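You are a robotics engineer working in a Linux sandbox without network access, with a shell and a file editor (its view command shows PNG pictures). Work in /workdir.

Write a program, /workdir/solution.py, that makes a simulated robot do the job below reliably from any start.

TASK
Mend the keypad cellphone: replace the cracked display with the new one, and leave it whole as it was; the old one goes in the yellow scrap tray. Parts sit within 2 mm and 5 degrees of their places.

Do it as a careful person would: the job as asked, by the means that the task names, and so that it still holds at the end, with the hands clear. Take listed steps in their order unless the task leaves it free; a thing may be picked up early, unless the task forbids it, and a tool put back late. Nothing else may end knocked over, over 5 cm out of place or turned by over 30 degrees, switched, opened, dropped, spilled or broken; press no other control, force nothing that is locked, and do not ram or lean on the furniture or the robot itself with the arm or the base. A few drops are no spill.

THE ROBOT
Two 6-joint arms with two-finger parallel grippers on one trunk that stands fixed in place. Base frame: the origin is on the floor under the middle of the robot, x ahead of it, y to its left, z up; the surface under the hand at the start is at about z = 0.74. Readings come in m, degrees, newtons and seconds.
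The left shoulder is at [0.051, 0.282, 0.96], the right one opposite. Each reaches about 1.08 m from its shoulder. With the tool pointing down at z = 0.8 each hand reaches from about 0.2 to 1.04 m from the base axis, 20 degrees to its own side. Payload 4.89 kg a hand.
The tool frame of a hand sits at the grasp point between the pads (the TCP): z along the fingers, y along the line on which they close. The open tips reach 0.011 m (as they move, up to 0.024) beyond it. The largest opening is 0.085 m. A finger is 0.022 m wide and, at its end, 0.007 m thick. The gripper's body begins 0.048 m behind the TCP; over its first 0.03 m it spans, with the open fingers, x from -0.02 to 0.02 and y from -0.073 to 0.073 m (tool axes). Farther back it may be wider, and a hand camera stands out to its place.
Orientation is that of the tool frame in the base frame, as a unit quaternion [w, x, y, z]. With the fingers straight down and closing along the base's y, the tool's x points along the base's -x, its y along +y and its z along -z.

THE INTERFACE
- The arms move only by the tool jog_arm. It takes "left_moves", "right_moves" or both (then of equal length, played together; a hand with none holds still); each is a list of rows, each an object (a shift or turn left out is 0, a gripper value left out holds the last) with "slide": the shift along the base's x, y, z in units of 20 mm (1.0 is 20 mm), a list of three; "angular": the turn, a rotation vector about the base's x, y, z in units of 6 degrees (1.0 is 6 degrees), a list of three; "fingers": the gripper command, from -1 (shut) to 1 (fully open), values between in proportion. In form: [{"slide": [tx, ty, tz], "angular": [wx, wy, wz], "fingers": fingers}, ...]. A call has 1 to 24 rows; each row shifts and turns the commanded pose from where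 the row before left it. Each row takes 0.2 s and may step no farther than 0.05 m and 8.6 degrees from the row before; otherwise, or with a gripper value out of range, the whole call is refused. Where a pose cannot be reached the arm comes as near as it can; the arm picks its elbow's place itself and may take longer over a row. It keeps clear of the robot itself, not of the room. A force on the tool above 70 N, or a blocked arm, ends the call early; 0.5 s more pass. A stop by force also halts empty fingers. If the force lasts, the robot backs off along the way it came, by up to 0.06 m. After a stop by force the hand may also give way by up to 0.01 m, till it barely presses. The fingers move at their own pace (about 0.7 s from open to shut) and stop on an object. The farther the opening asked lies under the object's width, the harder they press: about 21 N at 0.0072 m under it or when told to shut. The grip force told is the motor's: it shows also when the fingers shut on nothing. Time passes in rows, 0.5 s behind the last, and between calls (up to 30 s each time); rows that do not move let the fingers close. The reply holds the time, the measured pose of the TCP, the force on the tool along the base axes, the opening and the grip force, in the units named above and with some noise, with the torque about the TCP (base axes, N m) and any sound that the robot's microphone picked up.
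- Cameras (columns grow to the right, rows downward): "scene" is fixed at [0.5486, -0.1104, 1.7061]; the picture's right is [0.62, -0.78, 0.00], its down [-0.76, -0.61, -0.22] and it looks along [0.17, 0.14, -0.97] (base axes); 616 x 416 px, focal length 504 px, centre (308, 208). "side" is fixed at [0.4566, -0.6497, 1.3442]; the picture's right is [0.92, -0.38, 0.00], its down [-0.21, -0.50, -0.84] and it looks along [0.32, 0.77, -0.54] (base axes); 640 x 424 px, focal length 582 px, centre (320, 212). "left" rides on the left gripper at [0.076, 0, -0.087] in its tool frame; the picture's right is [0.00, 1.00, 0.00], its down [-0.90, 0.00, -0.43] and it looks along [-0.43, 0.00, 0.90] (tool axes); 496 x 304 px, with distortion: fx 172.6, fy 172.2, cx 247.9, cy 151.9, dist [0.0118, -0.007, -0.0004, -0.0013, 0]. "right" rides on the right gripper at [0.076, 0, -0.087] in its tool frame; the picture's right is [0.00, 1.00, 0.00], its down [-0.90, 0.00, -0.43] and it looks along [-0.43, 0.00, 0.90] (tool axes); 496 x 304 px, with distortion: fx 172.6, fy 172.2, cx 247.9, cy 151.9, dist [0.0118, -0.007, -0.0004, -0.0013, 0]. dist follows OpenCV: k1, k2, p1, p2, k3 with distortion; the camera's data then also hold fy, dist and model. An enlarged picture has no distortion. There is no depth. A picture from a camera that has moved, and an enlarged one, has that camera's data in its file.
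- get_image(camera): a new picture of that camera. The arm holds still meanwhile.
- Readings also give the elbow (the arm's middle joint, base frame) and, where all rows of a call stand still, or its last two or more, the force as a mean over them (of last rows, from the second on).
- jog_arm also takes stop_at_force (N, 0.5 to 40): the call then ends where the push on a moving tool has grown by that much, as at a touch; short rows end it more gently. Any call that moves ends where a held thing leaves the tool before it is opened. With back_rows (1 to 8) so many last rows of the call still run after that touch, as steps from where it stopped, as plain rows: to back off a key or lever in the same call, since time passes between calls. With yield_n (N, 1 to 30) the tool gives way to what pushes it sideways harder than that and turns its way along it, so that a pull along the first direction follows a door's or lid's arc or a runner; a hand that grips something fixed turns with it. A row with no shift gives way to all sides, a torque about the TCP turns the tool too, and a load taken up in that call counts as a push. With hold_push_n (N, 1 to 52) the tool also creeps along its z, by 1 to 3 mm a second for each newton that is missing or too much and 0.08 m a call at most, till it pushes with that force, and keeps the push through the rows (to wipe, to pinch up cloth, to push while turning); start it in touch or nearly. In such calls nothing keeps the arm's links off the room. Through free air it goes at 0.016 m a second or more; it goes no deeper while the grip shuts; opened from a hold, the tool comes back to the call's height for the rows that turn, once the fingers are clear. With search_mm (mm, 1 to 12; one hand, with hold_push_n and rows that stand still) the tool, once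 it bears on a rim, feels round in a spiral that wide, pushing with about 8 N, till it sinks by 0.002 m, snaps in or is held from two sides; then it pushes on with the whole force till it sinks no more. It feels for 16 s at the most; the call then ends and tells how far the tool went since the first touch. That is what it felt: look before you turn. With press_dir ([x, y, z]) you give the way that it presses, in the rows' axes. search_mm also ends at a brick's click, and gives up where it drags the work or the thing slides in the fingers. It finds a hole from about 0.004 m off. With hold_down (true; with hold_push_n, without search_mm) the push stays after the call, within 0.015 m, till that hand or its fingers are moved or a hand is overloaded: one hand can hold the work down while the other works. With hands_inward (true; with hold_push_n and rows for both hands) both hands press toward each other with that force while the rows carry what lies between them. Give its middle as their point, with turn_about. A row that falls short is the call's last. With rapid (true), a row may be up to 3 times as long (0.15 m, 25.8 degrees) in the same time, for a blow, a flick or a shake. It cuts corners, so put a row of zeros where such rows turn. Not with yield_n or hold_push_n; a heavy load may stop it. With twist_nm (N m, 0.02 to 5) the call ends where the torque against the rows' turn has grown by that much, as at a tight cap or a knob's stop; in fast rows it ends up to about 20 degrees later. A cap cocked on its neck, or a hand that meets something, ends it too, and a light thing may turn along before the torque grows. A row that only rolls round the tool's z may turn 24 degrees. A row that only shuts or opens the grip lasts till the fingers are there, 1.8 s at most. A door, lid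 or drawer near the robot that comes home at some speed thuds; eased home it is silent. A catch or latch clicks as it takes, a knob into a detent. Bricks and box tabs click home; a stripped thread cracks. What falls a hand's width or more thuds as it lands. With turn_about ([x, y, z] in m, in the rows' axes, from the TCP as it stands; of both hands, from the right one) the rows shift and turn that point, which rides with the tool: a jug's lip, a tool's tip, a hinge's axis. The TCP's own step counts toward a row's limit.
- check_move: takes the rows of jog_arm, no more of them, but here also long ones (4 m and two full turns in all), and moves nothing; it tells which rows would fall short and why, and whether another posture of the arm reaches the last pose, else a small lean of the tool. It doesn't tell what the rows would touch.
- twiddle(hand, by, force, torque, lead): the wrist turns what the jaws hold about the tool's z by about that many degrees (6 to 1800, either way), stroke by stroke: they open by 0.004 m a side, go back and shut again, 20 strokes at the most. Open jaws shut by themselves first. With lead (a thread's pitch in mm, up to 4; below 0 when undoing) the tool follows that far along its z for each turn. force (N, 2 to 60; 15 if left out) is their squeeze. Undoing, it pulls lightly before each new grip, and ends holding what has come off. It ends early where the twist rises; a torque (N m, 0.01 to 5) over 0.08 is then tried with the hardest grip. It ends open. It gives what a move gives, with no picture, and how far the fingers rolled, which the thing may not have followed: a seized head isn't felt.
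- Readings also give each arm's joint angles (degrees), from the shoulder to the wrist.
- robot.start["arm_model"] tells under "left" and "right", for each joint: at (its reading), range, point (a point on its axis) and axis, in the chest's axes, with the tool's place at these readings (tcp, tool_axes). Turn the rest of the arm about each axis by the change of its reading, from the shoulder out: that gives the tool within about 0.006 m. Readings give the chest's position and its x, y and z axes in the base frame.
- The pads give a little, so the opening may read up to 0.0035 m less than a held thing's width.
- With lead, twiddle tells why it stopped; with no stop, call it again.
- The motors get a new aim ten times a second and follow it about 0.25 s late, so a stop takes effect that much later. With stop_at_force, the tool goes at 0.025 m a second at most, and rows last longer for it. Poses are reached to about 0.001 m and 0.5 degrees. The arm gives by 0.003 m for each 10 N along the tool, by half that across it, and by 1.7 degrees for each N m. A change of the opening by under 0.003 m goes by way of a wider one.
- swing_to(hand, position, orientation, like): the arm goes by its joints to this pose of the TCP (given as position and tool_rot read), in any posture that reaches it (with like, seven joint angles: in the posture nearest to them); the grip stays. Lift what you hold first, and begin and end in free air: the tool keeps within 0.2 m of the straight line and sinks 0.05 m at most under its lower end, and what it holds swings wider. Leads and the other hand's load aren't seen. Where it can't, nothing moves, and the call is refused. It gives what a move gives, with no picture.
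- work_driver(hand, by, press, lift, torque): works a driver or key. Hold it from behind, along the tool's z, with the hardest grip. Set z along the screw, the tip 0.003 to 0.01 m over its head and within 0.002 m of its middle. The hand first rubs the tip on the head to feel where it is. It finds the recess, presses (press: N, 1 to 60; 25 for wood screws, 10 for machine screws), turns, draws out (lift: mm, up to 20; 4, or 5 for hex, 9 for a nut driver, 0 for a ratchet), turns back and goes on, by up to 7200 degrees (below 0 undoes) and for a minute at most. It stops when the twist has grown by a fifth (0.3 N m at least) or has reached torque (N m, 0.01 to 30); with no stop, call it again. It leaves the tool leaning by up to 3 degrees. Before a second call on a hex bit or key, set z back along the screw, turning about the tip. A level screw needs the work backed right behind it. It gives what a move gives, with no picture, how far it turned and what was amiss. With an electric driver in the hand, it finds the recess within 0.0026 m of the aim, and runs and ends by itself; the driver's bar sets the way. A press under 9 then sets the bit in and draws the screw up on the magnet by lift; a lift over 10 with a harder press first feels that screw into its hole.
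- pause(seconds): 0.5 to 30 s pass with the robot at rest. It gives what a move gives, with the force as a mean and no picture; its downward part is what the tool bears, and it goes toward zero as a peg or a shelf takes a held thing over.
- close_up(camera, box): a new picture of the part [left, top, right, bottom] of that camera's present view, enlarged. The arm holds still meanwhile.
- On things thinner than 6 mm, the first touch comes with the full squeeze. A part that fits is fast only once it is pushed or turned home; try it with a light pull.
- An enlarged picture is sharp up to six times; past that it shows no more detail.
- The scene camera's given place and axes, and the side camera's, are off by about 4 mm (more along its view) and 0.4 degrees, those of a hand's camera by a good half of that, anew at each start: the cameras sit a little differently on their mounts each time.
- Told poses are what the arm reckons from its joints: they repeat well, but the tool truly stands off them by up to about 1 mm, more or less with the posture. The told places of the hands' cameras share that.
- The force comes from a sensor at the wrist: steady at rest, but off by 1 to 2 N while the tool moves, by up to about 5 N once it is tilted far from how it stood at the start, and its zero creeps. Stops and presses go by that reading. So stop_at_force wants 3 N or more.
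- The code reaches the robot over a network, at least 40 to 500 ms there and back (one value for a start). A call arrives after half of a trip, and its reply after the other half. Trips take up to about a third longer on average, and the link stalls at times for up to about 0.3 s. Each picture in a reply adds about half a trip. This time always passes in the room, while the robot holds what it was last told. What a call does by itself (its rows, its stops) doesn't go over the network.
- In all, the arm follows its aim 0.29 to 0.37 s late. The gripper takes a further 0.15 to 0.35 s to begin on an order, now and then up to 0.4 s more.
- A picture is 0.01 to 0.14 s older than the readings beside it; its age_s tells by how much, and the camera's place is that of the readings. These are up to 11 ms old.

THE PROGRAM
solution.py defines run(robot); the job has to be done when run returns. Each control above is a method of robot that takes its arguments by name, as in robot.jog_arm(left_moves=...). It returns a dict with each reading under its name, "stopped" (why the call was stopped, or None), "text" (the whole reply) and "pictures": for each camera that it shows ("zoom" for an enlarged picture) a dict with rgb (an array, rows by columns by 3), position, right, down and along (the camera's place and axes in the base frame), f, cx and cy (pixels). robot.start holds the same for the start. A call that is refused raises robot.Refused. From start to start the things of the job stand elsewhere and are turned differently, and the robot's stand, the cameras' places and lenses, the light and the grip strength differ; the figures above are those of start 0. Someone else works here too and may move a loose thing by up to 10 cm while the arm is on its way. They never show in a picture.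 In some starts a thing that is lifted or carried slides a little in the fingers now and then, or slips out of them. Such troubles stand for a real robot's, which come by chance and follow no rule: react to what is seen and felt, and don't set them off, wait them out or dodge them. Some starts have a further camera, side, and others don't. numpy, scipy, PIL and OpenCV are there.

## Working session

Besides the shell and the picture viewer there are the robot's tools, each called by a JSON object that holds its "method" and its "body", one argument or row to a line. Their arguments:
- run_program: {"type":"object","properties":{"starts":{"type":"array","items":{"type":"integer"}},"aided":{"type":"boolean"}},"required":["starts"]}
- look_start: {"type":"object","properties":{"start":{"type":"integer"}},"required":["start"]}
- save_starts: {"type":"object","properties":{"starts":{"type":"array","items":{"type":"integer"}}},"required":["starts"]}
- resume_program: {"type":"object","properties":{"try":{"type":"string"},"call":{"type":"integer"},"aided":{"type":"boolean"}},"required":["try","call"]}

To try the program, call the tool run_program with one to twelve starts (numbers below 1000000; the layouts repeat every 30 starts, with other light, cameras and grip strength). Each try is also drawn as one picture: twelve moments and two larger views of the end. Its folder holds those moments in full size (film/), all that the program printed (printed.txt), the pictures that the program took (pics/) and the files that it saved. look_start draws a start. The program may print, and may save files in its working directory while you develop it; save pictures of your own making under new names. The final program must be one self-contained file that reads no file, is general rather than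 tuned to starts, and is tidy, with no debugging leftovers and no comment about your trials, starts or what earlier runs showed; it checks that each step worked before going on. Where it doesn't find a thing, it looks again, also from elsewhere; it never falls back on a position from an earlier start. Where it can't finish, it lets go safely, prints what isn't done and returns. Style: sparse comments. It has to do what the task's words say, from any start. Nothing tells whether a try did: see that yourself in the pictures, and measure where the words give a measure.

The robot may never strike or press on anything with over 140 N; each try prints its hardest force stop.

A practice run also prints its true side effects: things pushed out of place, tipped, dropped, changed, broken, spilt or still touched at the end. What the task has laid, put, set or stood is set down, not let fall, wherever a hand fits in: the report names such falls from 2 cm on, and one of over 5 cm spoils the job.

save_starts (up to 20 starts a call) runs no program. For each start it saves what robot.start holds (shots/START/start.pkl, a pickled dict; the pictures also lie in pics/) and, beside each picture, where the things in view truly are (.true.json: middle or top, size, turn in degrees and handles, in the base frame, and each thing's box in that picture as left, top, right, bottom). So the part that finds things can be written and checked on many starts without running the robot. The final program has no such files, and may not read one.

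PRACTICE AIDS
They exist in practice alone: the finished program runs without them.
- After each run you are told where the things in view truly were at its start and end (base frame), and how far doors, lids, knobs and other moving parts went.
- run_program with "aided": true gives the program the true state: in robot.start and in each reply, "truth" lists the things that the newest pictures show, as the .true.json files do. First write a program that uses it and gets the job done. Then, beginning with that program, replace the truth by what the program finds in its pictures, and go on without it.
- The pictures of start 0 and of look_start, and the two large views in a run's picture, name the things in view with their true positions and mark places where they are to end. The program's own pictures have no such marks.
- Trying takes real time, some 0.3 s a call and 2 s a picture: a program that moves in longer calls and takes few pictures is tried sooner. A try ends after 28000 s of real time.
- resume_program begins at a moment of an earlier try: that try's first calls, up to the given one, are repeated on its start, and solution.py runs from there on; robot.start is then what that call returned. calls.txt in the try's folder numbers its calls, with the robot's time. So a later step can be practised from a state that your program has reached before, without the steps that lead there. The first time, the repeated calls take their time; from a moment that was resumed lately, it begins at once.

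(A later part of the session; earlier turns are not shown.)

```bash
cd /workdir && ls && ls runs | tail -20 && wc -l src/*.py && cat build.py
```

```text
aided1.py
build.py
lib0.py
pics
runs
shots
solution.py
src
src_018
src_021
src_027
start0
tools
025_start70
025_start71
026_start62
026_start7
027_start10
027_start12
027_start14
027_start17
027_start20
027_start23
027_start24
027_start27
028_start14
028_start15
028_start16
028_start18
028_start24
028_start27
028_start28
028_start29
   60 src/a_geom.py
   62 src/b_parts.py
  181 src/c_vision.py
  239 src/d_arm.py
  361 src/e_job.py
   14 src/x_test.py
   55 src/z_debug.py
  972 total
import sys
s=''.join(open(f'src/{n}.py').read() for n in ('a_geom','b_parts','c_vision','d_arm','e_job'))
if 'final' in sys.argv: s=''.join(l for l in s.splitlines(True) if '#DEBUG' not in l)
else: s+=open('src/z_debug.py').read()+''.join(open(f).read() for f in sys.argv[1:])
open('solution.py','w').write(s);compile(s,'solution.py','exec');print(len(s.splitlines()),'lines')
```

```bash
cd /workdir && cat src/d_arm.py src/e_job.py
```

```text
FINGERS_DOWN = np.diag([-1.0, 1.0, -1.0])
ROUGH_MAT_Z = 745.0
OPEN = 85.0
CAMERA_ON_HAND = (-76, 0, 87)
HOVER, SURVEY = 72.0, 160.0


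class Trouble(Exception):
    """A step went wrong and may be tried again."""


class Lost(Trouble):
    def __init__(self, part, place):
        super().__init__(f"the {part.name} is not in the fingers")
        self.part, self.place = part, place


class Blocked(Exception):
    """The arm ran into something, so the move must not be repeated."""


def first(sightings):
    return next(filter(None, sightings), None)


def finger_reach(width):
    return np.interp(width, [20, 35.6, 43.6, 50.4, 60.5, 70.6, 85.3], [23.8, 22.8, 21.8, 20.8, 18.5, 15.7, 10.7])


def fingertips(width):
    return corners([-11, 11], [-width / 2 - 7, width / 2 + 7], [-finger_reach(width)])


def hand_on(grasp, span):
    """The hand's pose with the fingertips at a grasp: upright if nearly so, and never leaning far."""
    normal = grasp.rot[:, 2]
    excess = grasp.tilt if grasp.tilt < 4 else max(grasp.tilt - 32, 0)
    return grasp.moved(0, excess * unit(np.cross(normal, UP) + 1e-9)) * Pose(finger_reach(span) * UP)


def told_camera(picture):
    axes = np.column_stack([picture["right"], picture["down"], picture["along"]])
    return Pose(1000 * np.array(picture["position"]) - ROUGH_MAT_Z * UP, rot=turn(rotvec(axes)))


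class Camera:
    def __init__(self, robot, name):
        self.robot, self.name = robot, name
        self.sample = robot.start["pictures"].get(name) or robot.get_image(camera=name)["pictures"][name]

    def view(self, picture):
        return View(picture, told_camera(picture))

    def overview(self):
        return self.view(self.robot.get_image(camera=self.name)["pictures"][self.name])

    def zoom(self, part, pose, margin=12):
        box = self.view(self.sample).frame(pose(part.box + np.sign(part.box) * [margin, margin, 0]))
        return self.view(self.robot.close_up(camera=self.name, box=box)["pictures"]["zoom"]) if box else self.overview()

    def see(self, part, guess, slack, proof=None):
        return self.zoom(part, guess).recognise(part, guess, slack, proof)

    def find_flat(self, part, centre, half):
        for rough in self.overview().search(part, centre, half):
            view = self.zoom(part, rough, margin=30)
            for guess in view.search(part, rough.at, [part.length / 2 + 25] * 2, count=1, cell=0.8):
                yield view.recognise(part, guess, slack=5)

    def find_fallen(self, part, near, reach=65):
        for guess in self.zoom(part, near, reach).suspects(part, near, reach)[:3]:
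            yield self.see(part, guess, slack=10)


class Arm(Camera):
    """One arm with the camera on its hand. A level pose means fingers straight down."""

    def __init__(self, robot, name):
        super().__init__(robot, name)
        self.sign = 1 if name == "left" else -1
        self.mat_z, self.calibrated = ROUGH_MAT_Z, False
        self.held = self.grip = self.span = None
        self.heard = ""
        self.read(robot.start)
        self.aim = self.pose
        told = told_camera(self.sample)
        self.lever, self.lens_turn = (told.at - self.pose.at) @ told.rot, np.zeros(3)

    def read(self, reply):
        w, x, y, z = reply[self.name + "_tool_rot"]
        self.pose = Pose(1000 * np.array(reply[self.name + "_position"]) - self.mat_z * UP,
                         rot=Rotation.from_quat([x, y, z, w]).as_matrix() @ FINGERS_DOWN)
        self.width = 1000 * reply[self.name + "_grip_width"]
        self.reply = reply

    def camera_at(self, hand, told_rot):
        return Pose(hand.at + told_rot @ self.lever, rot=told_rot @ turn(self.lens_turn))

    def view(self, picture):
        inner = self.width / 2 - 0.3
        finger = np.vstack([corners([-11.5, 11.5], [inner, inner + 8], [-finger_reach(self.width)]),
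                            corners([-11.5, 11.5], [inner, inner + 30], [40])])
        blockers = [finger, finger * [1, -1, 1], corners([-20, 20], [-73, 73], [40, 60])]
        if self.held:
            blockers.append(self.grip(self.held.box))
        told_rot = told_camera(picture).rot
        view = View(picture, self.camera_at(self.pose, told_rot), [self.pose(b) for b in blockers])
        view.hand, view.told_rot = self.pose, told_rot
        return view

    def rows(self, steps):
        return {self.name + "_moves": [{"slide": (s[:3] / 20).tolist(), "angular": (s[3:] / 6).tolist()} for s in steps]}

    def way_to(self, target):
        return np.r_[target.at - self.aim.at, rotvec(target.rot @ self.aim.rot.T)]

    def jog(self, marks, width=None, guard=None):
        """Pass through offsets from the aim, which the arm takes in tenths. False if it was stopped."""
        marks = np.round([np.zeros(6), *marks, marks[-1]], 1)
        call = self.rows(np.diff(marks, axis=0))
        if width is not None:
            call[self.name + "_moves"][0]["fingers"] = 2 * width / OPEN - 1
        if guard:
            call["stop_at_force"] = guard
        self.read(self.robot.jog_arm(**call))
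        self.heard += "".join(line for line in self.reply["text"].splitlines() if "heard" in line)
        way = marks[-1]
        if self.reply["stopped"] and way[:3].any():
            way = way * ((self.pose.at - self.aim.at) @ way[:3] / (way[:3] @ way[:3])).clip(-1, 1)
        self.aim = self.aim.moved(way[:3], way[3:])
        self.check_hold()
        return not self.reply["stopped"]

    def check_hold(self):
        if self.held and (abs(self.width - self.span) > 3.5 or "left the tool" in self.reply["text"]):
            part, self.held = self.held, None
            self.set_width(self.span + 6)
            raise Lost(part, self.pose * self.grip)

    def push(self, target, pace=1.0, width=None, guard=None):
        way = self.way_to(target)
        count = int(np.clip(np.ceil(max(np.linalg.norm(way[:3]) / pace, np.linalg.norm(way[3:]) / 8)), 1, 23))
        return self.jog(np.linspace(0, way, count + 1)[1:], width, guard)

    def resync(self):
        """Keep the reckoned aim within the arm's dead band of where it stands in free air."""
        error = self.way_to(self.pose)
        band = np.array([0.6, 0.6, 0.6, 0.3, 0.3, 0.3])
        change = error - 0.8 * np.clip(error, -band, band)
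        self.aim = self.aim.moved(change[:3], change[3:])
        return np.abs(error).max()

    def go(self, target, pace=25, width=None, guard=None):
        """Move through free air."""
        if abs(target.yaw - self.aim.yaw) > 170:
            self.go(self.aim.moved(0, -self.aim.yaw * UP))
        origin = self.pose
        for _ in range(2):
            arrived = self.push(target, pace, width, guard)
            if "leant on" in self.reply["text"] or not (arrived or guard):
                self.push(self.aim.moved(np.clip(origin.at - self.pose.at, -15, 15)), pace=5)
                raise Blocked("the arm was blocked")
            if not arrived:
                raise Trouble("the hand met something on its way down")
            if self.resync() < 1.5:
                return
        raise Trouble("the hand fell short of its place")

    def touch(self, target):
        """Creep toward a pose until contact; returns how far the hand stays above it."""
        self.push(target, pace=0.7, guard=3)
        return self.pose.z - target.z

    def set_width(self, width):
        self.jog([np.zeros(6)], width)

    def settle(self, target, tolerance):
        """The arm lands anywhere in its dead band, so hop away and back until it lands well."""
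        for attempt in range(14):
            error = np.r_[self.pose.at - target.at, rotvec(self.pose.rot @ target.rot.T)]
            off = np.abs(error) > np.array(tolerance) * (1 + attempt / 10)
            if not off.any():
                return
            way = self.way_to(target)
            hop = -np.sign(error) * off * np.array([1.3, 1.3, 0, 0, 0, 0.8]) * (1 + attempt % 3 / 3)
            self.jog([way + hop, way + hop, way])
            self.resync()

    def reaches(self, target):
        return "fall short" not in self.robot.check_move(**self.rows([self.way_to(target)]))["text"]

    def rise(self, z):
        if self.pose.z < z - 1:
            self.go(self.aim.moved((z - self.aim.z) * UP), pace=8)

    def stand_aside(self):
        self.rise(230)
        self.go(Pose([380, 300 * self.sign, 300]), pace=35)

    def feel_mat(self, spot):
        width = 35
        self.go(spot.level(HOVER), width=width)
        self.go(spot.level(finger_reach(width) + 9), pace=4, guard=6)
        if self.touch(spot.level(finger_reach(width) - 7)) < 1:
            raise Trouble("the mat was not felt")
        error = self.pose.z - finger_reach(self.width)
        self.mat_z += error
        self.aim, self.pose = self.aim.moved(-error * UP), self.pose.moved(-error * UP)
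        self.rise(HOVER)

    def calibrate(self, part, pose):
        """Find how the camera sits on the hand from several views of a part; returns the part's pose."""
        views = []
        for ahead, z, yaw in ((20, SURVEY, 0), (0, HOVER, 70), (0, HOVER, -70), (40, HOVER, 0), (0, HOVER, 0)):
            self.go(pose.level(0) * Pose([ahead, 0, z], yaw), width=OPEN)
            views.append(self.zoom(part, pose, margin=18))
        before, mount = (self.lever, self.lens_turn), np.zeros(6)
        spread = np.array([5, 5, 5, 0.3, 0.3, 0.3, 10, 10, 1e-3, 0.2, 0.2, 10])
        for reach in (7, 6, 5, 4, 3, 2, 1.5, 1, 1, 0.8):
            rows, offsets = [], []
            for view in views:
                points, across, offset, _ = view.match(part, pose, reach)
                lens = motion_rows(points, across, view.camera.at) @ np.kron(np.eye(2), view.camera.rot)
                rows.append(np.hstack([-lens, motion_rows(points, across, pose.at)])[np.isfinite(offset)])
                offsets.append(offset[np.isfinite(offset)])
            drift = np.r_[mount, 0, 0, 0, rotvec(pose.rot @ pose.level(0).rot.T)]
            step = robust_solve(np.vstack(rows), np.concatenate(offsets), reach / 4, drift, spread)
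            mount, pose = mount + step[:6], pose.moved(step[6:9], step[9:])
            self.lever, self.lens_turn = before[0] + mount[:3], before[1] + mount[3:]
            for view in views:
                view.camera = self.camera_at(view.hand, view.told_rot)
        log("calibrated", mount, pose, [round(view.support(part, pose), 2) for view in views], self.mat_z)  #DEBUG
        if sum(view.support(part, pose) < 0.5 for view in views) > 1:
            self.lever, self.lens_turn = before
            raise Trouble("the views of the phone disagree")
        self.calibrated = True
        return pose.level(pose.z)


TRAY_FLOOR = 4.0
PHONE_VIEW = 42.0  # from this far along the phone, the camera sees it past a held part
RELIEF = [(-78, 78, 50, 11), (-70, 70, 25, 27.5), (-53, -3.5, 22, 37)]  # clamp base, phone, keys
ATTEMPTS = 10


class Repair:
    def __init__(self, robot):
        self.arms = [Arm(robot, "left"), Arm(robot, "right")]
        self.fixed = [Camera(robot, name) for name in ("scene", "side") if name in robot.start["pictures"]]
        self.arm = self.taken_from = self.doubted = None
        self.places, self.spots, self.misses = {}, {}, collections.Counter()
        self.opened = self.snapped = False

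    @property
    def phone(self):
        return self.places[BODY].level(PHONE_TOP)

    def seat(self, part):
        return self.phone * part.seat

    def place(self, part):
        return self.places.get(part) or self.scan(part)

    def ground(self, points):
        x, y, _ = self.phone.inverse()(points).T
        return np.max([top * ((near < x) & (x < far) & (abs(y) < half)) for near, far, half, top in RELIEF], axis=0).T

    # Moving

    def clear(self, toward=None):
        """Rise until the hand, or the part in it, clears the work; returns that height."""
        arm, part = self.arm, self.arm.held
        if not part:
            arm.rise(HOVER + arm.pose.tilt)
            return HOVER
        pose = arm.pose * arm.grip
        swept = np.linspace(pose(part.bold["point"]), (toward or pose)(part.bold["point"]), 40)
        underside = max(self.ground(swept).max() + 5, PHONE_TOP + part.seat.z + 2.5)
        arm.rise(arm.pose.z + underside - pose(part.box)[:, 2].min())
        return underside + part.height

    def hover(self, pose):
        """Bring the hand, or what it holds, over a pose. Parts enter and leave the phone low, at its side."""
        arm = self.arm
        if not arm.held:
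            arm.go(Pose(pose.level(self.clear()).at, wrap(pose.yaw, 180)), width=OPEN)
            return
        inner, outer = sorted(self.phone.inverse()([arm.pose(arm.grip.at), pose.at]), key=lambda at: abs(at[1]))
        gate = self.phone * Pose([inner[0], 50 * np.sign(outer[1]), 0])
        for stop in [gate, pose] if abs(inner[1]) < 50 < abs(outer[1]) else [pose]:
            arm.go(stop.level(self.clear(stop)) * arm.grip.inverse(), pace=12)

    # Looking

    def survey_posts(self, centre):
        for shift in ((45, 0, 0), (10, 110, 0), (10, -110, 0), (-70, 0, 0)):
            post = Pose(centre.at + shift)
            if not self.arm.reaches(post.level(SURVEY)):
                continue
            if self.arm.held:
                self.hover(post)
            else:
                self.clear()
                self.arm.go(post.level(SURVEY), width=OPEN)
            yield self.arm

    def sightings(self, part):
        last = self.places.get(part)
        for camera in itertools.chain(self.survey_posts(last or self.phone), self.fixed):
            if last and camera is self.arm and not part.top:
                for side in filter(None, (part, part.back)):
                    yield from camera.find_fallen(side, last)
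            for z in [part.top] if part.top else [part.height + 5, PHONE_TOP - 2]:
                yield from camera.find_flat(part, self.phone.level(z).at, (190, 360))

    def scan(self, part):
        pose = first(self.sightings(part))
        if not pose:
            raise Trouble(f"the {part.name} is not to be seen")
        if not pose.near(self.places.get(part, pose)):
            self.misses[part] = 0
        return self.note(part, pose)

    def note(self, part, pose):
        if part.period == 180 and abs(wrap(pose.yaw - self.places.get(part, self.phone).yaw)) > 90:
            pose = pose * Pose(yaw=180)
        self.places[part] = pose
        if part is FASCIA and not self.opened:
            self.places[BODY] = pose
        return pose

    def locate(self, part, slack=0.5):
        """Look closely where a part should be, from several sides against glare; search if it is not there."""
        guess = self.place(part)
        for swing in (0, 0, 35, -35, 0):
            guess = guess.level(part.top) if part.top else guess
            post = guess * Pose([PHONE_VIEW * (part is BODY), 0, 0], swing + (self.arm.grip.yaw if self.arm.held else 0))
            self.engage(post)
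            self.hover(post)
            pose = self.arm.see(part, guess, slack + guess.tilt)
            if pose and pose.near(guess):
                return self.note(part, pose)
            guess = self.note(part, pose) if pose else self.scan(part)
        raise Trouble(f"the {part.name} can't be made out")

    def free_spot(self, part):
        spots = (s for arm in self.survey_posts(self.phone) for s in arm.overview().free_spots(part, self.phone))
        self.spots[part] = first(filter(self.in_reach, spots)) or self.spots.get(part)
        if not self.spots[part]:
            raise Trouble(f"there is no room for the {part.name}")
        return self.spots[part]

    def confirm(self, part, pose):
        """A last look before the fingers close. Finding the part anew at the same place outweighs it."""
        seen = self.arm.see(part, pose, 0.5 + pose.tilt, proof=0.4)
        if seen and seen.near(pose):
            return seen
        if self.doubted and self.doubted.near(pose):
            return pose
        self.doubted = pose
        self.misses[part] -= 1
        raise Trouble(f"the {part.name} is no longer seen where it was")

    def check_grip(self):
        """See how the held part lies in the fingers."""
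        arm, part = self.arm, self.arm.held
        arm.held = None
        view = arm.zoom(part, arm.pose * arm.grip)
        arm.held = part
        pose = first(view.recognise(part, arm.pose * arm.grip.moved([slid, 0, 0], [0, pitch, 0]), 1 + abs(pitch), proof=0.55)
                     for slid in (0, 8, -8) for pitch in (0, 12, -12))
        if pose:
            arm.grip = arm.pose.inverse() * pose

    # Handling

    def in_reach(self, pose):
        return self.arm.reaches(Pose(pose.level(HOVER).at + [8, -8 * self.arm.sign, 0]))

    def engage(self, *poses):
        """Change arms if the one at work can't reach these poses."""
        if all(map(self.in_reach, poses)):
            return
        if self.arm.held or not self.arm.calibrated:
            raise Trouble("the place is out of reach")
        self.arm.stand_aside()
        self.arm = self.arms[self.arm is self.arms[0]]
        self.prepare_arm()

    def prepare_arm(self):
        model = BODY if self.opened else FASCIA
        self.arm.go(self.phone.level(SURVEY), pace=35, width=OPEN)
        self.locate(model, slack=5)
        if not self.arm.calibrated:
            self.arm.feel_mat(self.free_spot(BRACKET))
            self.note(model, self.arm.calibrate(model, self.phone))

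    def choose_grasp(self, part, pose):
        """The plainest grasp that keeps fingers and camera clear; the next best after each miss."""
        floor, ranked = pose(part.box)[:, 2].min(), []
        for rank, (grasp, span) in enumerate(part.grasps):
            costs = {}
            for way in [grasp, grasp * Pose(yaw=180)] if grasp.yaw else [grasp]:
                hand = hand_on(pose * way, span)
                tips = hand(np.vstack([fingertips(span + 6), fingertips(span + 16) + 15 * UP]))
                dig = np.max(np.maximum(self.ground(tips), floor) - tips[:, 2] - 0.6, initial=0)
                askew = span / 2 * abs(hand.rot[:, 1] @ pose.rot[:, 2])
                stoop = max(105 - hand(CAMERA_ON_HAND)[2], 0)
                if abs(hand.yaw) < 130:
                    costs[way] = rank + 5 * (dig + max(askew - 2, 0)) + stoop ** 2 / 800 + (hand.yaw / 110) ** 4
            if costs:
                ranked.append((min(costs.values()), rank, min(costs, key=costs.get), span))
        if not ranked:
            raise Trouble(f"the {part.name} is turned too far for the wrist")
        return sorted(ranked)[self.misses[part] % len(ranked)][2:]

    def pick(self, part, destination):
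        self.engage(self.place(part), destination)
        pose = self.locate(part)
        arm, (grasp, span) = self.arm, self.choose_grasp(part, pose)
        above = Pose((part.grip_depth + 2.5) * UP)
        self.misses[part] += 1
        arm.go(hand_on(pose * grasp, span) * Pose((HOVER - 22 - pose.z + pose.tilt) * UP), pace=8, width=span + 6)
        arm.go(hand_on(pose * grasp, span) * above, pace=4, guard=6)
        seen = self.confirm(part, pose)
        hand = hand_on(seen * grasp, span)
        arm.settle(hand * above, (0.7 - 0.4 * abs(hand.rot[1, 0]), 0.7 - 0.4 * abs(hand.rot[0, 0]), 1, 1, 1, 0.3))
        if arm.touch(hand) > 1.2 and arm.touch(hand) > 0.45 * part.grip_depth:
            raise Trouble(f"the fingers don't get down beside the {part.name}")
        arm.set_width(max(span - 10, 0))
        arm.held, arm.span, arm.grip = part, span, arm.pose.inverse() * seen
        self.taken_from, self.opened, self.snapped = seen, True, False
        arm.check_hold()
        self.lift()
        self.misses[part] = 0
        self.check_grip()

    def lift(self):
        """Ease the held part up; one that lies beside the phone is first drawn out from under its edge."""
        arm, part = self.arm, self.arm.held
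        side = self.phone.inverse()(self.taken_from.at)[1]
        beside = abs(side) < 58 and self.taken_from.z < 28
        for shift in [(0, 10 * np.sign(side), 0.5), 7 * UP] if beside else [7 * UP]:
            if not arm.push(arm.aim.moved(shift), guard=30):
                self.release()
                raise Trouble(f"the {part.name} is stuck")
        self.clear()

    def lower(self, place, clearance, tolerance=None):
        """Lower the held part until something touches; returns the gap left to the floor of its place."""
        arm = self.arm
        hand = place * arm.grip.inverse()
        overhang = max(place(arm.held.box)[:, 2].min() - hand(fingertips(arm.width))[:, 2].min(), 0)
        above = hand.moved((clearance + overhang) * UP)
        arm.go(above, pace=3, guard=5)
        if tolerance:
            arm.settle(above, tolerance)
        return arm.touch(hand.moved(-5 * UP)) - 5 - overhang

    def release(self):
        arm, part = self.arm, self.arm.held
        self.places[part], arm.held = arm.pose * arm.grip, None
        arm.set_width(arm.span + 6)
        arm.push(arm.aim * Pose(8 * UP), pace=2)
        self.clear()

    def lay(self, place):
        self.hover(place)
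        self.check_grip()
        if self.lower(place, 5) < -4:
            self.arm.touch(self.arm.aim.moved(-12 * UP))
        self.release()

    def let_go(self):
        """Put a held part back where it was taken, and get the hand clear."""
        with contextlib.suppress(Trouble):
            if self.arm.held:
                self.hover(self.taken_from)
                self.lower(self.taken_from, 8)
        with contextlib.suppress(Trouble):
            if self.arm.held:
                self.release()
            self.clear()

    # Steps, each with its check

    def find_phone(self, part):
        pose = first(first(camera.find_flat(part, (650, 0, PHONE_TOP), (400, 500))) for camera in self.fixed + self.arms)
        if not pose:
            for arm in self.arms:
                arm.stand_aside()
            raise Trouble("the phone is not to be seen")
        self.note(part, pose.level(PHONE_TOP))
        self.arm, idle = self.arms if pose.at[1] > 50 else self.arms[::-1]
        idle.stand_aside()
        self.prepare_arm()

    def is_found(self, part):
        return part in self.places and self.arm.calibrated

    def expect_inside(self, part):
        if part not in self.places:
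            self.locate(BODY)
            self.places[part] = self.seat(part)

    def set_aside(self, part):
        self.expect_inside(part)
        self.engage(self.places[part])
        spot = self.free_spot(part)
        self.pick(part, spot)
        self.lay(spot)

    def is_aside(self, part):
        pose = self.locate(part, slack=3)
        return pose.z < part.height + 2.5 and pose.tilt < 4

    def scrap(self, part):
        self.expect_inside(part)
        self.pick(part, self.place(TRAY))
        self.lay(self.locate(TRAY, slack=2).level(TRAY_FLOOR + part.height))

    def is_scrapped(self, part):
        pose = self.locate(part, slack=3)
        if pose.gap(self.place(TRAY)) > 150:
            return False
        box = (self.locate(TRAY, slack=2).level(0).inverse() * pose)(part.box)
        return bool(np.all(np.abs(box) < [TRAY.length / 2, TRAY.width / 2, TRAY.height - 5]))

    def put_on(self, part):
        if self.choose_grasp(part, self.place(part))[0] is not part.grasps[0][0]:
            self.set_aside(part)
        self.pick(part, self.phone * Pose([PHONE_VIEW, 0, 0]))
        arm = self.arm
        for shift in (0, 0, 0.5, -0.5):
            self.locate(BODY)
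            self.hover(self.seat(part))
            self.check_grip()
            arm.heard = ""
            gap = self.lower(self.seat(part) * Pose([shift, 0, 0]), 4.5, (0.2, 0.2, 1, 1, 1, 20 / part.length))
            log("height", part.name, gap)  #DEBUG
            if gap < 1.0:
                break
        if part is FASCIA:
            arm.push(arm.aim.moved(-4 * UP))
            arm.push(arm.aim.moved(3.5 * UP))
            self.snapped = "snap" in arm.heard
        self.release()
        self.places[part] = self.seat(part)

    def is_seated(self, part):
        pose = self.locate(part, slack=3)
        error = self.seat(part).inverse() * pose
        log("seat error", part.name, error)  #DEBUG
        return np.linalg.norm(error.at[:2]) < 1.3 and error.z < 1.0 and max(abs(error.yaw), error.tilt) < 1.8

    def is_snapped(self, part):
        return self.is_seated(part) and self.snapped

    @contextlib.contextmanager
    def coping(self):
        try:
            yield
        except Trouble as trouble:
            print(f"Trouble: {trouble}.")
            if isinstance(trouble, Lost):
                self.places[trouble.part] = trouble.place.level(20)
            if self.arm:
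                self.let_go()

    def persist(self, action, check, part):
        for _ in range(ATTEMPTS):
            with self.coping():
                action(part)
            with self.coping():
                if check(part):
                    return True
        return False


def run(robot):
    job = Repair(robot)
    steps = [("find the phone", job.find_phone, job.is_found, FASCIA),
             ("take the fascia off", job.set_aside, job.is_aside, FASCIA),
             ("take the bracket off", job.set_aside, job.is_aside, BRACKET),
             ("put the cracked display in the tray", job.scrap, job.is_scrapped, OLD),
             ("fit the new display", job.put_on, job.is_seated, NEW),
             ("refit the bracket", job.put_on, job.is_seated, BRACKET),
             ("refit the fascia", job.put_on, job.is_snapped, FASCIA)]
    try:
        while steps and job.persist(*steps[0][1:]):
            steps.pop(0)
    except (Blocked, robot.Refused) as reason:
        print(f"Stopped: {reason}.")
    with contextlib.suppress(Trouble, Blocked, robot.Refused):
        if job.arm:
            job.let_go()
            job.arm.rise(230)
    print("Not done: " + "; ".join(step[0] for step in steps) + "." if steps else "The phone is mended.")
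```

```bash
cd /workdir && cat src/a_geom.py src/b_parts.py src/c_vision.py
```

```text
"""Replace the cracked display of a clamped keypad phone. Lengths are in mm, angles in degrees."""
import collections
import contextlib
import itertools

import cv2
import numpy as np
from scipy.spatial.transform import Rotation

UP = np.array([0.0, 0.0, 1.0])


def unit(v):
    return v / np.linalg.norm(v, axis=-1, keepdims=True)


def turn(rotvec):
    return Rotation.from_rotvec(rotvec, degrees=True).as_matrix()


def rotvec(rot):
    return Rotation.from_matrix(rot).as_rotvec(degrees=True)


def wrap(angle, period=360):
    return (angle + period / 2) % period - period / 2


def corners(xs, ys, zs):
    return np.array([[x, y, z] for x in xs for y in ys for z in zs], float)


class Pose:
    def __init__(self, at=(0, 0, 0), yaw=0.0, rot=None):
        self.at = np.array(at, float)
        self.rot = turn(yaw * UP) if rot is None else rot
        self.yaw = np.degrees(np.arctan2(self.rot[1, 0], self.rot[0, 0]))
        self.tilt = np.degrees(np.arccos(np.clip(self.rot[2, 2], -1, 1)))
        self.z = self.at[2]

    def __call__(self, points):
        return np.asarray(points, float) @ self.rot.T + self.at

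    def __mul__(self, other):
        return Pose(self(other.at), rot=self.rot @ other.rot)

    def inverse(self):
        return Pose(-self.at @ self.rot, rot=self.rot.T)

    def moved(self, shift, twist=(0, 0, 0)):
        return Pose(self.at + shift, rot=turn(twist) @ self.rot)

    def level(self, z):
        return Pose([*self.at[:2], z], self.yaw)

    def gap(self, other):
        return np.linalg.norm((self.at - other.at)[:2])

    def near(self, other):
        return self.gap(other) < 4 and abs(self.z - other.z) < 6 and np.linalg.norm(rotvec(self.rot @ other.rot.T)) < 7


# Heights count from the mat. A part's frame is the middle of its top face, x away from the keys.
PHONE_TOP = 36.0
RED, AMBER, LIGHT, METAL = range(4)
TOP, FOOT = 1, -1
EDGE = np.dtype([("point", float, 3), ("normal", float, 3), ("tone", int), ("wall", int), ("group", int)])


def outline(near, far, half_width, radius, tone, z=0.0, hole=False, wall=0, span=(-np.inf, np.inf), step=1.0):
    """Edge points of a rounded rectangle; the tone falls along their normals."""
    hubs = np.array([[1, 1, 0], [-1, 1, 0], [-1, -1, 0], [1, -1, 0]]) * [(far - near) / 2 - radius, half_width - radius, 0]
    hubs += [(near + far) / 2, 0, z]
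    edges = []
    for k in range(4):
        count = int(np.linalg.norm(hubs[k] - hubs[k - 1]) / step) + 1
        marks = [(hub, 90 * k) for hub in np.linspace(hubs[k - 1], hubs[k], count)]
        marks += [(hubs[k], 90 * k + a) for a in np.linspace(0, 90, int(1.6 * radius / step) + 1)[1:-1]]
        for hub, angle in marks:
            out = turn(angle * UP)[:, 0]
            edges.append((hub + radius * out, -out if hole else out, tone, wall, abs(out[0]) > 0.7))
    return np.array([e for e in edges if span[0] < e[0][0] < span[1]], EDGE)


class Part:
    def __init__(self, name, size, outlines, faint=(), proof=0.55, period=360, top=None,
                 seat=(0, 0, 0), grip_depth=0.0, rail=None, back=None):
        self.name, self.proof, self.period, self.top, self.back = name, proof, period, top, back
        self.length, self.width, self.height = size
        self.box = corners([-0.5, 0.5], [-0.5, 0.5], [-1, 0]) * size
        self.bold, self.edges = np.concatenate(outlines), np.concatenate([*outlines, *faint])
        self.seat, self.grip_depth = Pose(seat), grip_depth
        holds = [(x * self.length, 0, 0, self.width) for x in (0, 0.25, -0.25)]
        if rail:
            holds[1:1] = [(rail[0], side * rail[1], 0, 6) for side in (1, -1)]
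        if self.length < 70:
            holds[1:1] = [(0, 0, 90, self.length)]
            holds += [(0, side * self.width / 4, 90, self.length) for side in (1, -1)]
        self.grasps = [(Pose([x, y, -grip_depth], yaw), span) for x, y, yaw, span in holds]


STRIP = outline(-23.2, -20.3, 9, 0.5, AMBER, span=(-23, 0), step=0.6)
RIM = outline(-23.5, 23.5, 17.5, 1, LIGHT)
SCREEN = outline(-20, 22, 16, 1, LIGHT, hole=True)
BRACKET_RAILS = outline(-24, 24, 18.5, 1, METAL)["point"]
ROUND_DISPLAY = outline(-26, 26, 20, 1, RED)["point"]
FASCIA = Part("fascia", (116, 50, 9), [
    outline(-58, 58, 25, 9, RED, wall=TOP),
    outline(-50.6, -6.5, 19, 4.5, RED, hole=True, wall=TOP),
    outline(4, 47.6, 17, 2, RED, hole=True, wall=TOP)], grip_depth=6.5, rail=(-25, 22))
BODY = Part("phone", (116, 50, 20), [
    outline(-57.9, 57.9, 25, 9, RED, z=-8.3, wall=TOP, span=(-60, 45)),
    outline(-55.4, 55.4, 22.4, 7, RED, z=-7.5, hole=True, span=(-60, 45))], period=180, top=PHONE_TOP)
BRACKET = Part("bracket", (55, 43, 5.2), [
    outline(-27.5, 27.5, 21.5, 3, METAL, wall=TOP),
    outline(-20.5, 20.5, 15.5, 1, METAL, hole=True)],
    proof=0.7, period=180, seat=(26, 0, -2.8), grip_depth=4.6, rail=(0, 18.5))
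NEW = Part("new display", (47, 35, 4), [SCREEN, STRIP], proof=0.75, seat=(26, 0, -4), grip_depth=3.7)
BACK = Part("back of a display", (47, 35, 4), [RIM], proof=0.8, period=180)
OLD = Part("cracked display", (47, 35, 4), [RIM, STRIP], faint=[SCREEN], seat=(26, 0, -4), grip_depth=4.0, back=BACK)
TRAY = Part("scrap tray", (110, 85, 22), [outline(-55, 55, 42.5, 12, AMBER, wall=TOP, step=2)],
            faint=[outline(-55, 55, 42.5, 12, AMBER, z=-18, wall=FOOT, step=2)], period=180, top=22)


WARM, REDDISH = (0.7, 0, -1), (0.6, -1, 0)
LEANS = [turn(360 * k / count * UP) @ [tilt, 0, 0]
         for tilt, count in ((0, 1), (20, 6), (35, 10), (50, 12)) for k in range(count)]


def robust_solve(rows, offsets, scale, drift, spread):
    """Least squares that discounts outliers, with a soft pull that undoes the drift from a guess."""
    step = np.zeros(len(drift))
    for _ in range(6):
        weight = 4 / (1 + ((offsets - rows @ step) / scale) ** 2)
        pull = 1 / (spread ** 2 + (drift + step) ** 2)
        step = np.linalg.solve(rows.T * weight @ rows + np.diag(pull), rows.T * weight @ offsets - pull * drift)
    return step


def motion_rows(points, across, pivot):
    return np.hstack([across, np.radians(np.cross(points - pivot, across))])


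def plane_grid(centre, half, cell):
    xs, ys = (np.arange(-h, h + cell, cell) for h in half)
    return np.stack(np.meshgrid(xs, ys, [0.0], indexing="ij"), axis=-1)[:, :, 0] + centre


def plausible(pose):
    return -15 < pose.z < 70 and pose.tilt < 65


class View:
    def __init__(self, picture, camera, blockers=()):
        self.camera, self.f = camera, picture["f"]
        self.centre = np.array([picture["cx"], picture["cy"]]) - 0.5
        self.rgb = cv2.GaussianBlur(np.float32(picture["rgb"]), (0, 0), 0.8)
        r, g, b = cv2.split(self.rgb)
        self.tones = cv2.merge([r - g, g - b, self.rgb.min(axis=2), 3 * (np.minimum(r, g) - 0.7 * b)])
        self.clear = np.ones(r.shape, np.float32)
        for blocker in blockers:
            cv2.fillConvexPoly(self.clear, cv2.convexHull(np.int32(self.project(blocker))), 0)

    def project(self, points):
        local = self.camera.inverse()(points)
        return np.float32(local[..., :2] / np.maximum(local[..., 2:], 1) * self.f + self.centre)

    def sample(self, image, points):
        return cv2.remap(image, self.project(points), None, cv2.INTER_LINEAR)

    def shows(self, points):
        return self.sample(self.clear, points) > 0.99

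    def frame(self, points):
        """The pixel box round these points, or None if they are out of the picture."""
        pixels, size = self.project(points), self.clear.shape[::-1]
        low, high = np.clip(pixels.min(axis=0), 0, size), np.clip(pixels.max(axis=0), 0, size)
        return [int(v) for v in (*low, *high)] if min(high - low) > 12 else None

    def flatten(self, points, z):
        """Where the rays through these points meet a level plane."""
        rays = points - self.camera.at
        return self.camera.at + rays * (z - self.camera.z) / rays[..., 2:]

    def search(self, part, centre, half, count=3, cell=1.5, lean=(0, 0, 0)):
        """Likely poses of a part with this lean, at the height of a centre and near it, best first."""
        points = plane_grid(centre, half, cell)
        tones, shown = self.sample(self.tones, points), cv2.erode(np.uint8(self.shows(points)), None)
        slopes = -np.stack(np.gradient(tones, axis=(0, 1)), axis=-1)
        slopes *= shown[..., None, None] / (np.linalg.norm(slopes, axis=-1, keepdims=True) + 5)
        poses = [Pose(centre, yaw).moved(0, lean) for yaw in np.arange(-part.period / 2, part.period / 2, 5)]
        edges, scores = part.bold, []
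        strokes = np.stack([edges["point"], edges["point"] + np.cross(UP, edges["normal"])])
        for pose in poses:
            start, end = self.flatten(pose(strokes), pose.z) - pose.at
            normals, cells = unit(np.cross(end - start, UP))[:, :2], np.rint(start[:, :2] / cell).astype(int)
            radius = np.abs(cells).max()
            kernel = np.zeros((2 * radius + 1, 2 * radius + 1, 4, 2), np.float32)
            np.add.at(kernel, (*(cells + radius).T, edges["tone"]), normals / len(edges))
            scores.append(sum(cv2.filter2D(slopes[:, :, tone, k], -1, kernel[:, :, tone, k], borderType=cv2.BORDER_CONSTANT)
                              for tone in set(edges["tone"]) for k in (0, 1)))
        best, which, found = np.max(scores, axis=0), np.argmax(scores, axis=0), []
        while len(found) < count and best.max() > 0.15:
            peak = np.unravel_index(best.argmax(), best.shape)
            found.append(Pose(points[peak], rot=poses[which[peak]].rot))
            found[-1].score = best[peak]  #DEBUG
            best[np.linalg.norm(points - points[peak], axis=-1) < 15] = 0
        return found

    def match(self, part, pose, reach):
        """The model's edges in view, each with its offset to the picture's edge (nan for none)."""
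        points, normals = pose(part.edges["point"]), part.edges["normal"] @ pose.rot.T
        rays = points - self.camera.at
        across = unit(np.cross(rays, np.cross(pose.rot[:, 2], normals)))
        pixel = self.pixel(pose)
        span = int(reach / pixel) + 3
        probes = points[:, None] + np.arange(-span, span + 1)[:, None] * pixel * across[:, None]
        each = np.arange(len(points))
        profile = self.sample(self.tones, probes)[each, :, part.edges["tone"]]
        shown = self.shows(probes)
        fall = (profile[:, :-2] - profile[:, 2:]) * (shown[:, :-2] & shown[:, 2:])
        peak = fall[:, 1:-1].argmax(axis=1) + 1
        before, top, after = (fall[each, peak + k] for k in (-1, 0, 1))
        offsets = pixel * (peak + 1 - span + (after - before) / np.maximum(4 * top - 2 * before - 2 * after, 1e-6))
        offsets[top < np.maximum(np.maximum(before, after), 5)] = np.nan
        on_silhouette = part.edges["wall"] * np.sum(rays * normals, axis=1) >= 0
        use = shown[:, span - 2] & shown[:, span + 2] & on_silhouette
        return points[use], across[use], offsets[use], part.edges[use]

    def pixel(self, pose):
        return max(self.camera.inverse()(pose.at)[2], 50) / self.f

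    def fit(self, part, guess, slack=0.5):
        """The pose near a guess that best explains the edges; slack is the doubt in height and tilt."""
        pose = guess
        for reach in (6, 5, 4, 3, 3, 2, 2, 1.5, 1, 1, 0.6):
            points, across, offsets, _ = self.match(part, pose, reach)
            hit = np.isfinite(offsets)
            drift = np.r_[pose.at - guess.at, rotvec(pose.rot @ guess.rot.T)]
            loose = slack if reach < 5 else 0.02
            step = robust_solve(motion_rows(points, across, pose.at)[hit], offsets[hit], reach / 4,
                                drift, np.array([10, 10, loose, loose, loose, 10]))
            pose = pose.moved(step[:3], step[3:])
        return pose

    def support(self, part, pose):
        """The share of edge points that the picture bears out, in the weakest tone or direction."""
        _, _, offsets, edges = self.match(part, pose, 1.0)
        good = np.abs(offsets) < 0.25 + 0.6 * self.pixel(pose)
        sets = [(edges[key] == k, part.edges[key] == k) for key in ("group", "tone") for k in set(part.edges[key])]
        return min(good[shown].sum() / max(shown.sum(), 0.3 * whole.sum(), 25) for shown, whole in sets)

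    def roughness(self, pose, half):
        patch = self.sample(self.tones, pose(plane_grid(0, half, 0.5)))[..., LIGHT]
        return np.abs(cv2.GaussianBlur(patch, (0, 0), 0.7) - cv2.GaussianBlur(patch, (0, 0), 3)).mean()

    def tinted(self, points, tint):
        return np.mean(self.sample(self.rgb, points.reshape(1, -1, 3)) @ tint > 0)

    def face_agrees(self, part, pose):
        if part is BRACKET:
            return self.tinted(pose(BRACKET_RAILS), WARM) < 0.35
        if part is BACK:
            return self.tinted(pose(ROUND_DISPLAY), REDDISH) < 0.5 and self.roughness(pose, (22, 16)) < 1.2
        if part in (NEW, OLD):
            strip = pose(plane_grid((-21.7, 0, 0), (0.5, 6), 0.5))
            return self.tinted(strip, WARM) > 0.5 and (part is OLD) == (self.roughness(pose, (15, 12)) > 3)
        return True

    def recognise(self, part, guess, slack=0.5, proof=None):
        pose = self.fit(part, guess, slack)
        borne_out = plausible(pose) and self.support(part, pose) >= (proof or part.proof)
        if borne_out and self.face_agrees(part, pose):
            return pose
        return part.back and self.recognise(part.back, guess, slack, proof)

    def suspects(self, part, near, reach):
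        """Distinct poses, of any lean, in which the part may lie near a place; the best first."""
        half = [reach + part.length / 2] * 2
        poses = [self.fit(part, guess, slack=20) for z in (12, 28) for lean in LEANS
                 for guess in self.search(part, near.level(z).at, half, cell=2, lean=lean)]
        poses = sorted(filter(plausible, poses), key=lambda p: -self.support(part, p))
        return [p for k, p in enumerate(poses) if all(p.gap(q) > 8 for q in poses[:k])]

    def free_spots(self, part, phone, cell=2):
        """Bare places on the mat with room for a part and the fingers, best first."""
        points = phone.level(0)(plane_grid(0, (130, 270), cell))
        rgb, shown = self.sample(self.rgb, points) + 5, self.shows(points)
        hue = rgb / rgb.sum(axis=2, keepdims=True)
        slope = np.hypot(*np.gradient(cv2.GaussianBlur(np.log(rgb.sum(axis=2)), (0, 0), 0.6)))
        busy = ~shown | (slope > 0.055) | (np.linalg.norm(hue - np.median(hue[shown], axis=0), axis=2) > 0.035)
        _, labels, stats, _ = cv2.connectedComponentsWithStats(np.uint8(busy))
        busy &= stats[:, 2:4].max(axis=1)[labels] * cell > 14
        self.busy, self.top = busy, rgb  #DEBUG
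        room = cell * cv2.distanceTransform(np.pad(np.uint8(~busy), 1), cv2.DIST_L2, 3)[1:-1, 1:-1]
        room = cv2.erode(room, np.ones((part.length // cell, (part.width + 24) // cell), np.uint8))
        cost = np.where(room > 0, 0.1 * np.linalg.norm(points - phone(part.seat.at), axis=2) - np.minimum(room, 14), np.inf)
        spots = []
        while len(spots) < 4 and np.isfinite(cost.min()):
            spot = points[np.unravel_index(cost.argmin(), cost.shape)]
            spots.append(Pose(spot + part.height * UP, phone.yaw))
            cost[np.linalg.norm(points - spot, axis=2) < 60] = np.inf
        return spots
```

```bash
cd /workdir && cat src/z_debug.py tools/drops.py tools/drops3.py; ls runs/028_start16; cat runs/028_start16/printed.txt; echo; cat runs/028_start29/printed.txt
```

```text
import builtins, pickle, functools, os
np.set_printoptions(precision=2, suppress=True, linewidth=220)
LOG = open("log.txt", "w")
STATE = dict(depth=0, call=0, views=[], truth={})
Pose.__repr__ = lambda s: "<%s r%s>" % (s.at, rotvec(s.rot))
Part.__repr__ = lambda s: s.name
def log(*a): builtins.print("%4d" % STATE["call"], " " * STATE["depth"], *a, file=LOG, flush=True)
def print(*a): builtins.print("[%d]" % STATE["call"], *a); log("PRINT", *a)
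def traced(cls, *names):
    for name in names:
        def make(f, name):
            def g(self, *a, **k):
                log(name, *a); STATE["depth"] += 1
                try: r = f(self, *a, **k)
                finally: STATE["depth"] -= 1
                if r is not None: log(name, "->", r)
                if name in ("check_grip", "pick"): log("grip", self.arm.grip)
                return r
            return g
        if hasattr(cls, name): setattr(cls, name, make(getattr(cls, name), name))
traced(Repair, "scan", "locate", "free_spots", "check_grip", "prepare_arm", "pick", "lower", "release", "lay", "recover", "find_phone", "take_off", "scrap", "put_on", "is_aside", "set_aside", "free_spot", "choose_grasp", "is_scrapped", "is_seated", "review", "seek", "let_go")
traced(Arm, "settle", "feel_mat")
_init, _rec = View.__init__, View.recognise
def init(self, picture, camera, blockers=()):
    _init(self, picture, camera, blockers); self.raw = picture["rgb"]; self.args = (picture, blockers)
def rec(self, part, guess, slack=0.5, proof=None):
    r = _rec(self, part, guess, slack, proof); p = r or self.fit(part, guess, slack)
    STATE["views"].append(dict(call=STATE["call"], part=part.name, pic=self.args[0], blockers=self.args[1], cam=(self.camera.at, self.camera.rot), guess=(guess.at, guess.rot), pose=(p.at, p.rot), slack=slack, ok=bool(r)))
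    log("view", len(STATE["views"]) - 1, part.name, "OK" if r else "NO", "support %.2f" % self.support(part, p), p)
    return r
View.__init__, View.recognise = init, rec
class Spy:
    def __init__(s, robot): s.r, s.start, s.Refused = robot, robot.start, robot.Refused; s.truth(robot.start)
    def truth(s, r):
        for t in r.get("truth", []):
            if "centre" not in t or "cloth" in t["name"] or "leaflet" in t["name"]: continue
            now = (t["centre"], t["yaw"] + 90, t["tilt"])
            if STATE["truth"].get(t["name"]) != now: log("TRUE", t["name"], *now)
            STATE["truth"][t["name"]] = now
    def __getattr__(s, name):
        def f(**k):
            r = getattr(s.r, name)(**k); STATE["call"] += 1
            if name == "jog_arm":
                h = "left" if "left_moves" in k else "right"; w, x, y, z = r[h + "_tool_rot"]
                extra = [l[:150] for l in r["text"].split("\n") if not l.startswith(("left_", "right_", "chest", "clock", "left joints", "right joints"))]
                log("   .", h[0], r["clock"], np.array(r[h + "_position"]) * 1000, rotvec(Rotation.from_quat([x, y, z, w]).as_matrix() @ FINGERS_DOWN), "f", r[h + "_force"], "w", r[h + "_grip_width"], r[h + "_finger_force"], *extra)
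            s.truth(r)
            return r
        return f
_run = run
def run(robot):
    try: _run(Spy(robot))
    finally: pickle.dump(STATE["views"], open("views.pkl", "wb"))

# practice harness: lets go of the held part near an edge once or twice per step, to exercise the recovery
ATTEMPTS = 9
RNG = None
BUDGET = collections.Counter()
_persist, _pick = Repair.persist, Repair.pick
def persist(self, action, check, part):
    global RNG
    RNG = RNG or np.random.default_rng(int(abs(self.arms[0].pose.at).sum() * 10) + SEED)
    BUDGET[part] = DROPS.get((action.__name__ if action.__name__ != "g" else "", part), 1)
    STATE["scans"] = 0
    return _persist(self, action, check, part)
def pick(self, part, destination):
    _pick(self, part, destination)
    if BUDGET[part] <= 0: return
    BUDGET[part] -= 1
    a, b = self.taken_from.at, destination.at
    side = np.sign((a + b)[1] / 2 - self.phone.at[1]) or 1
    ys = [RNG.uniform(5, 45), RNG.uniform(20, 45), RNG.uniform(45, 70)]
    if part is OLD: ys += [RNG.uniform(145, 180)] * 2
    y = self.phone.at[1] + side * RNG.choice(ys)
    f = np.clip((y - a[1]) / (b[1] - a[1] + 1e-6), 0, 1)
    if RNG.random() < 0.15: f = RNG.random(); y = a[1] + f * (b[1] - a[1])
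    self.hover(Pose([a[0] + f * (b[0] - a[0]), y, 0], RNG.uniform(-20, 20)))
    log("DROP", part.name, self.phone.inverse() * self.arm.pose * self.arm.grip)
    self.arm.jog([np.zeros(6)], self.arm.span + 20)
_scan = Repair.scan
def scan(self, part):
    try: return _scan(self, part)
    except Trouble:
        STATE["scans"] += 1
        if STATE["scans"] > 1: raise Blocked("not found twice")
        raise
Repair.persist, Repair.pick, Repair.scan = persist, pick, scan
DROPS, SEED = {}, 0

# practice harness: one drop per step, anywhere along the real carry; also wrong memories of tray and phone
def pick(self, part, destination):
    _pick(self, part, destination)
    if BUDGET[part] <= 0:
        return
    BUDGET[part] -= 1
    a, b = self.phone.inverse()([self.taken_from.at, destination.at])
    inner, outer = sorted([a, b], key=lambda p: abs(p[1]))
    y = RNG.uniform(0, 1) ** 1.4 * abs(outer[1])
    x = np.interp(y, [0, 50, abs(outer[1])], [inner[0], inner[0], outer[0]])
    self.hover(self.phone * Pose([x, y * np.sign(outer[1]), 0], RNG.uniform(-8, 8)))
    log("DROP", part.name, self.phone.inverse() * self.arm.pose * self.arm.grip)
    self.arm.jog([np.zeros(6)], self.arm.span + 20)
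Repair.pick = pick
SEED = 5
_locate = Repair.locate
def locate(self, part, slack=0.5):
    if part.top and self.arm.held in (OLD, FASCIA) and not STATE.get(part):
        STATE[part] = True
        self.places[part] = self.places[part].moved(turn([0, 0, RNG.uniform(90, 270)]) @ [RNG.uniform(30, 90), 0, 0])
        log("PRINT misplaced", part, self.places[part])
    return _locate(self, part, slack)
Repair.locate = locate
calls.txt
film
film.png
log.txt
pics
printed.txt
solution.py
views.pkl
[50] Trouble: the fascia is not in the fingers.
[81] Trouble: the bracket is not in the fingers.
[139] Trouble: the cracked display is not in the fingers.
[188] Trouble: the scrap tray is not to be seen.
[237] Stopped: not found twice.
[245] Not done: put the cracked display in the tray; fit the new display; refit the bracket; refit the fascia.

[50] Trouble: the fascia is not in the fingers.
[85] Trouble: the bracket is not in the fingers.
[146] Trouble: the cracked display is not in the fingers.
[171] Trouble: the hand met something on its way down.
[186] Trouble: the cracked display is no longer seen where it was.
[267] Trouble: the new display is not in the fingers.
[288] Trouble: the hand fell short of its place.
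[306] Trouble: the hand fell short of its place.
[324] Trouble: the hand fell short of its place.
[342] Trouble: the hand fell short of its place.
[353] Trouble: the hand fell short of its place.
[371] Trouble: the hand fell short of its place.
[389] Trouble: the hand fell short of its place.
[409] Trouble: the hand fell short of its place.
[415] Not done: fit the new display; refit the bracket; refit the fascia.
```

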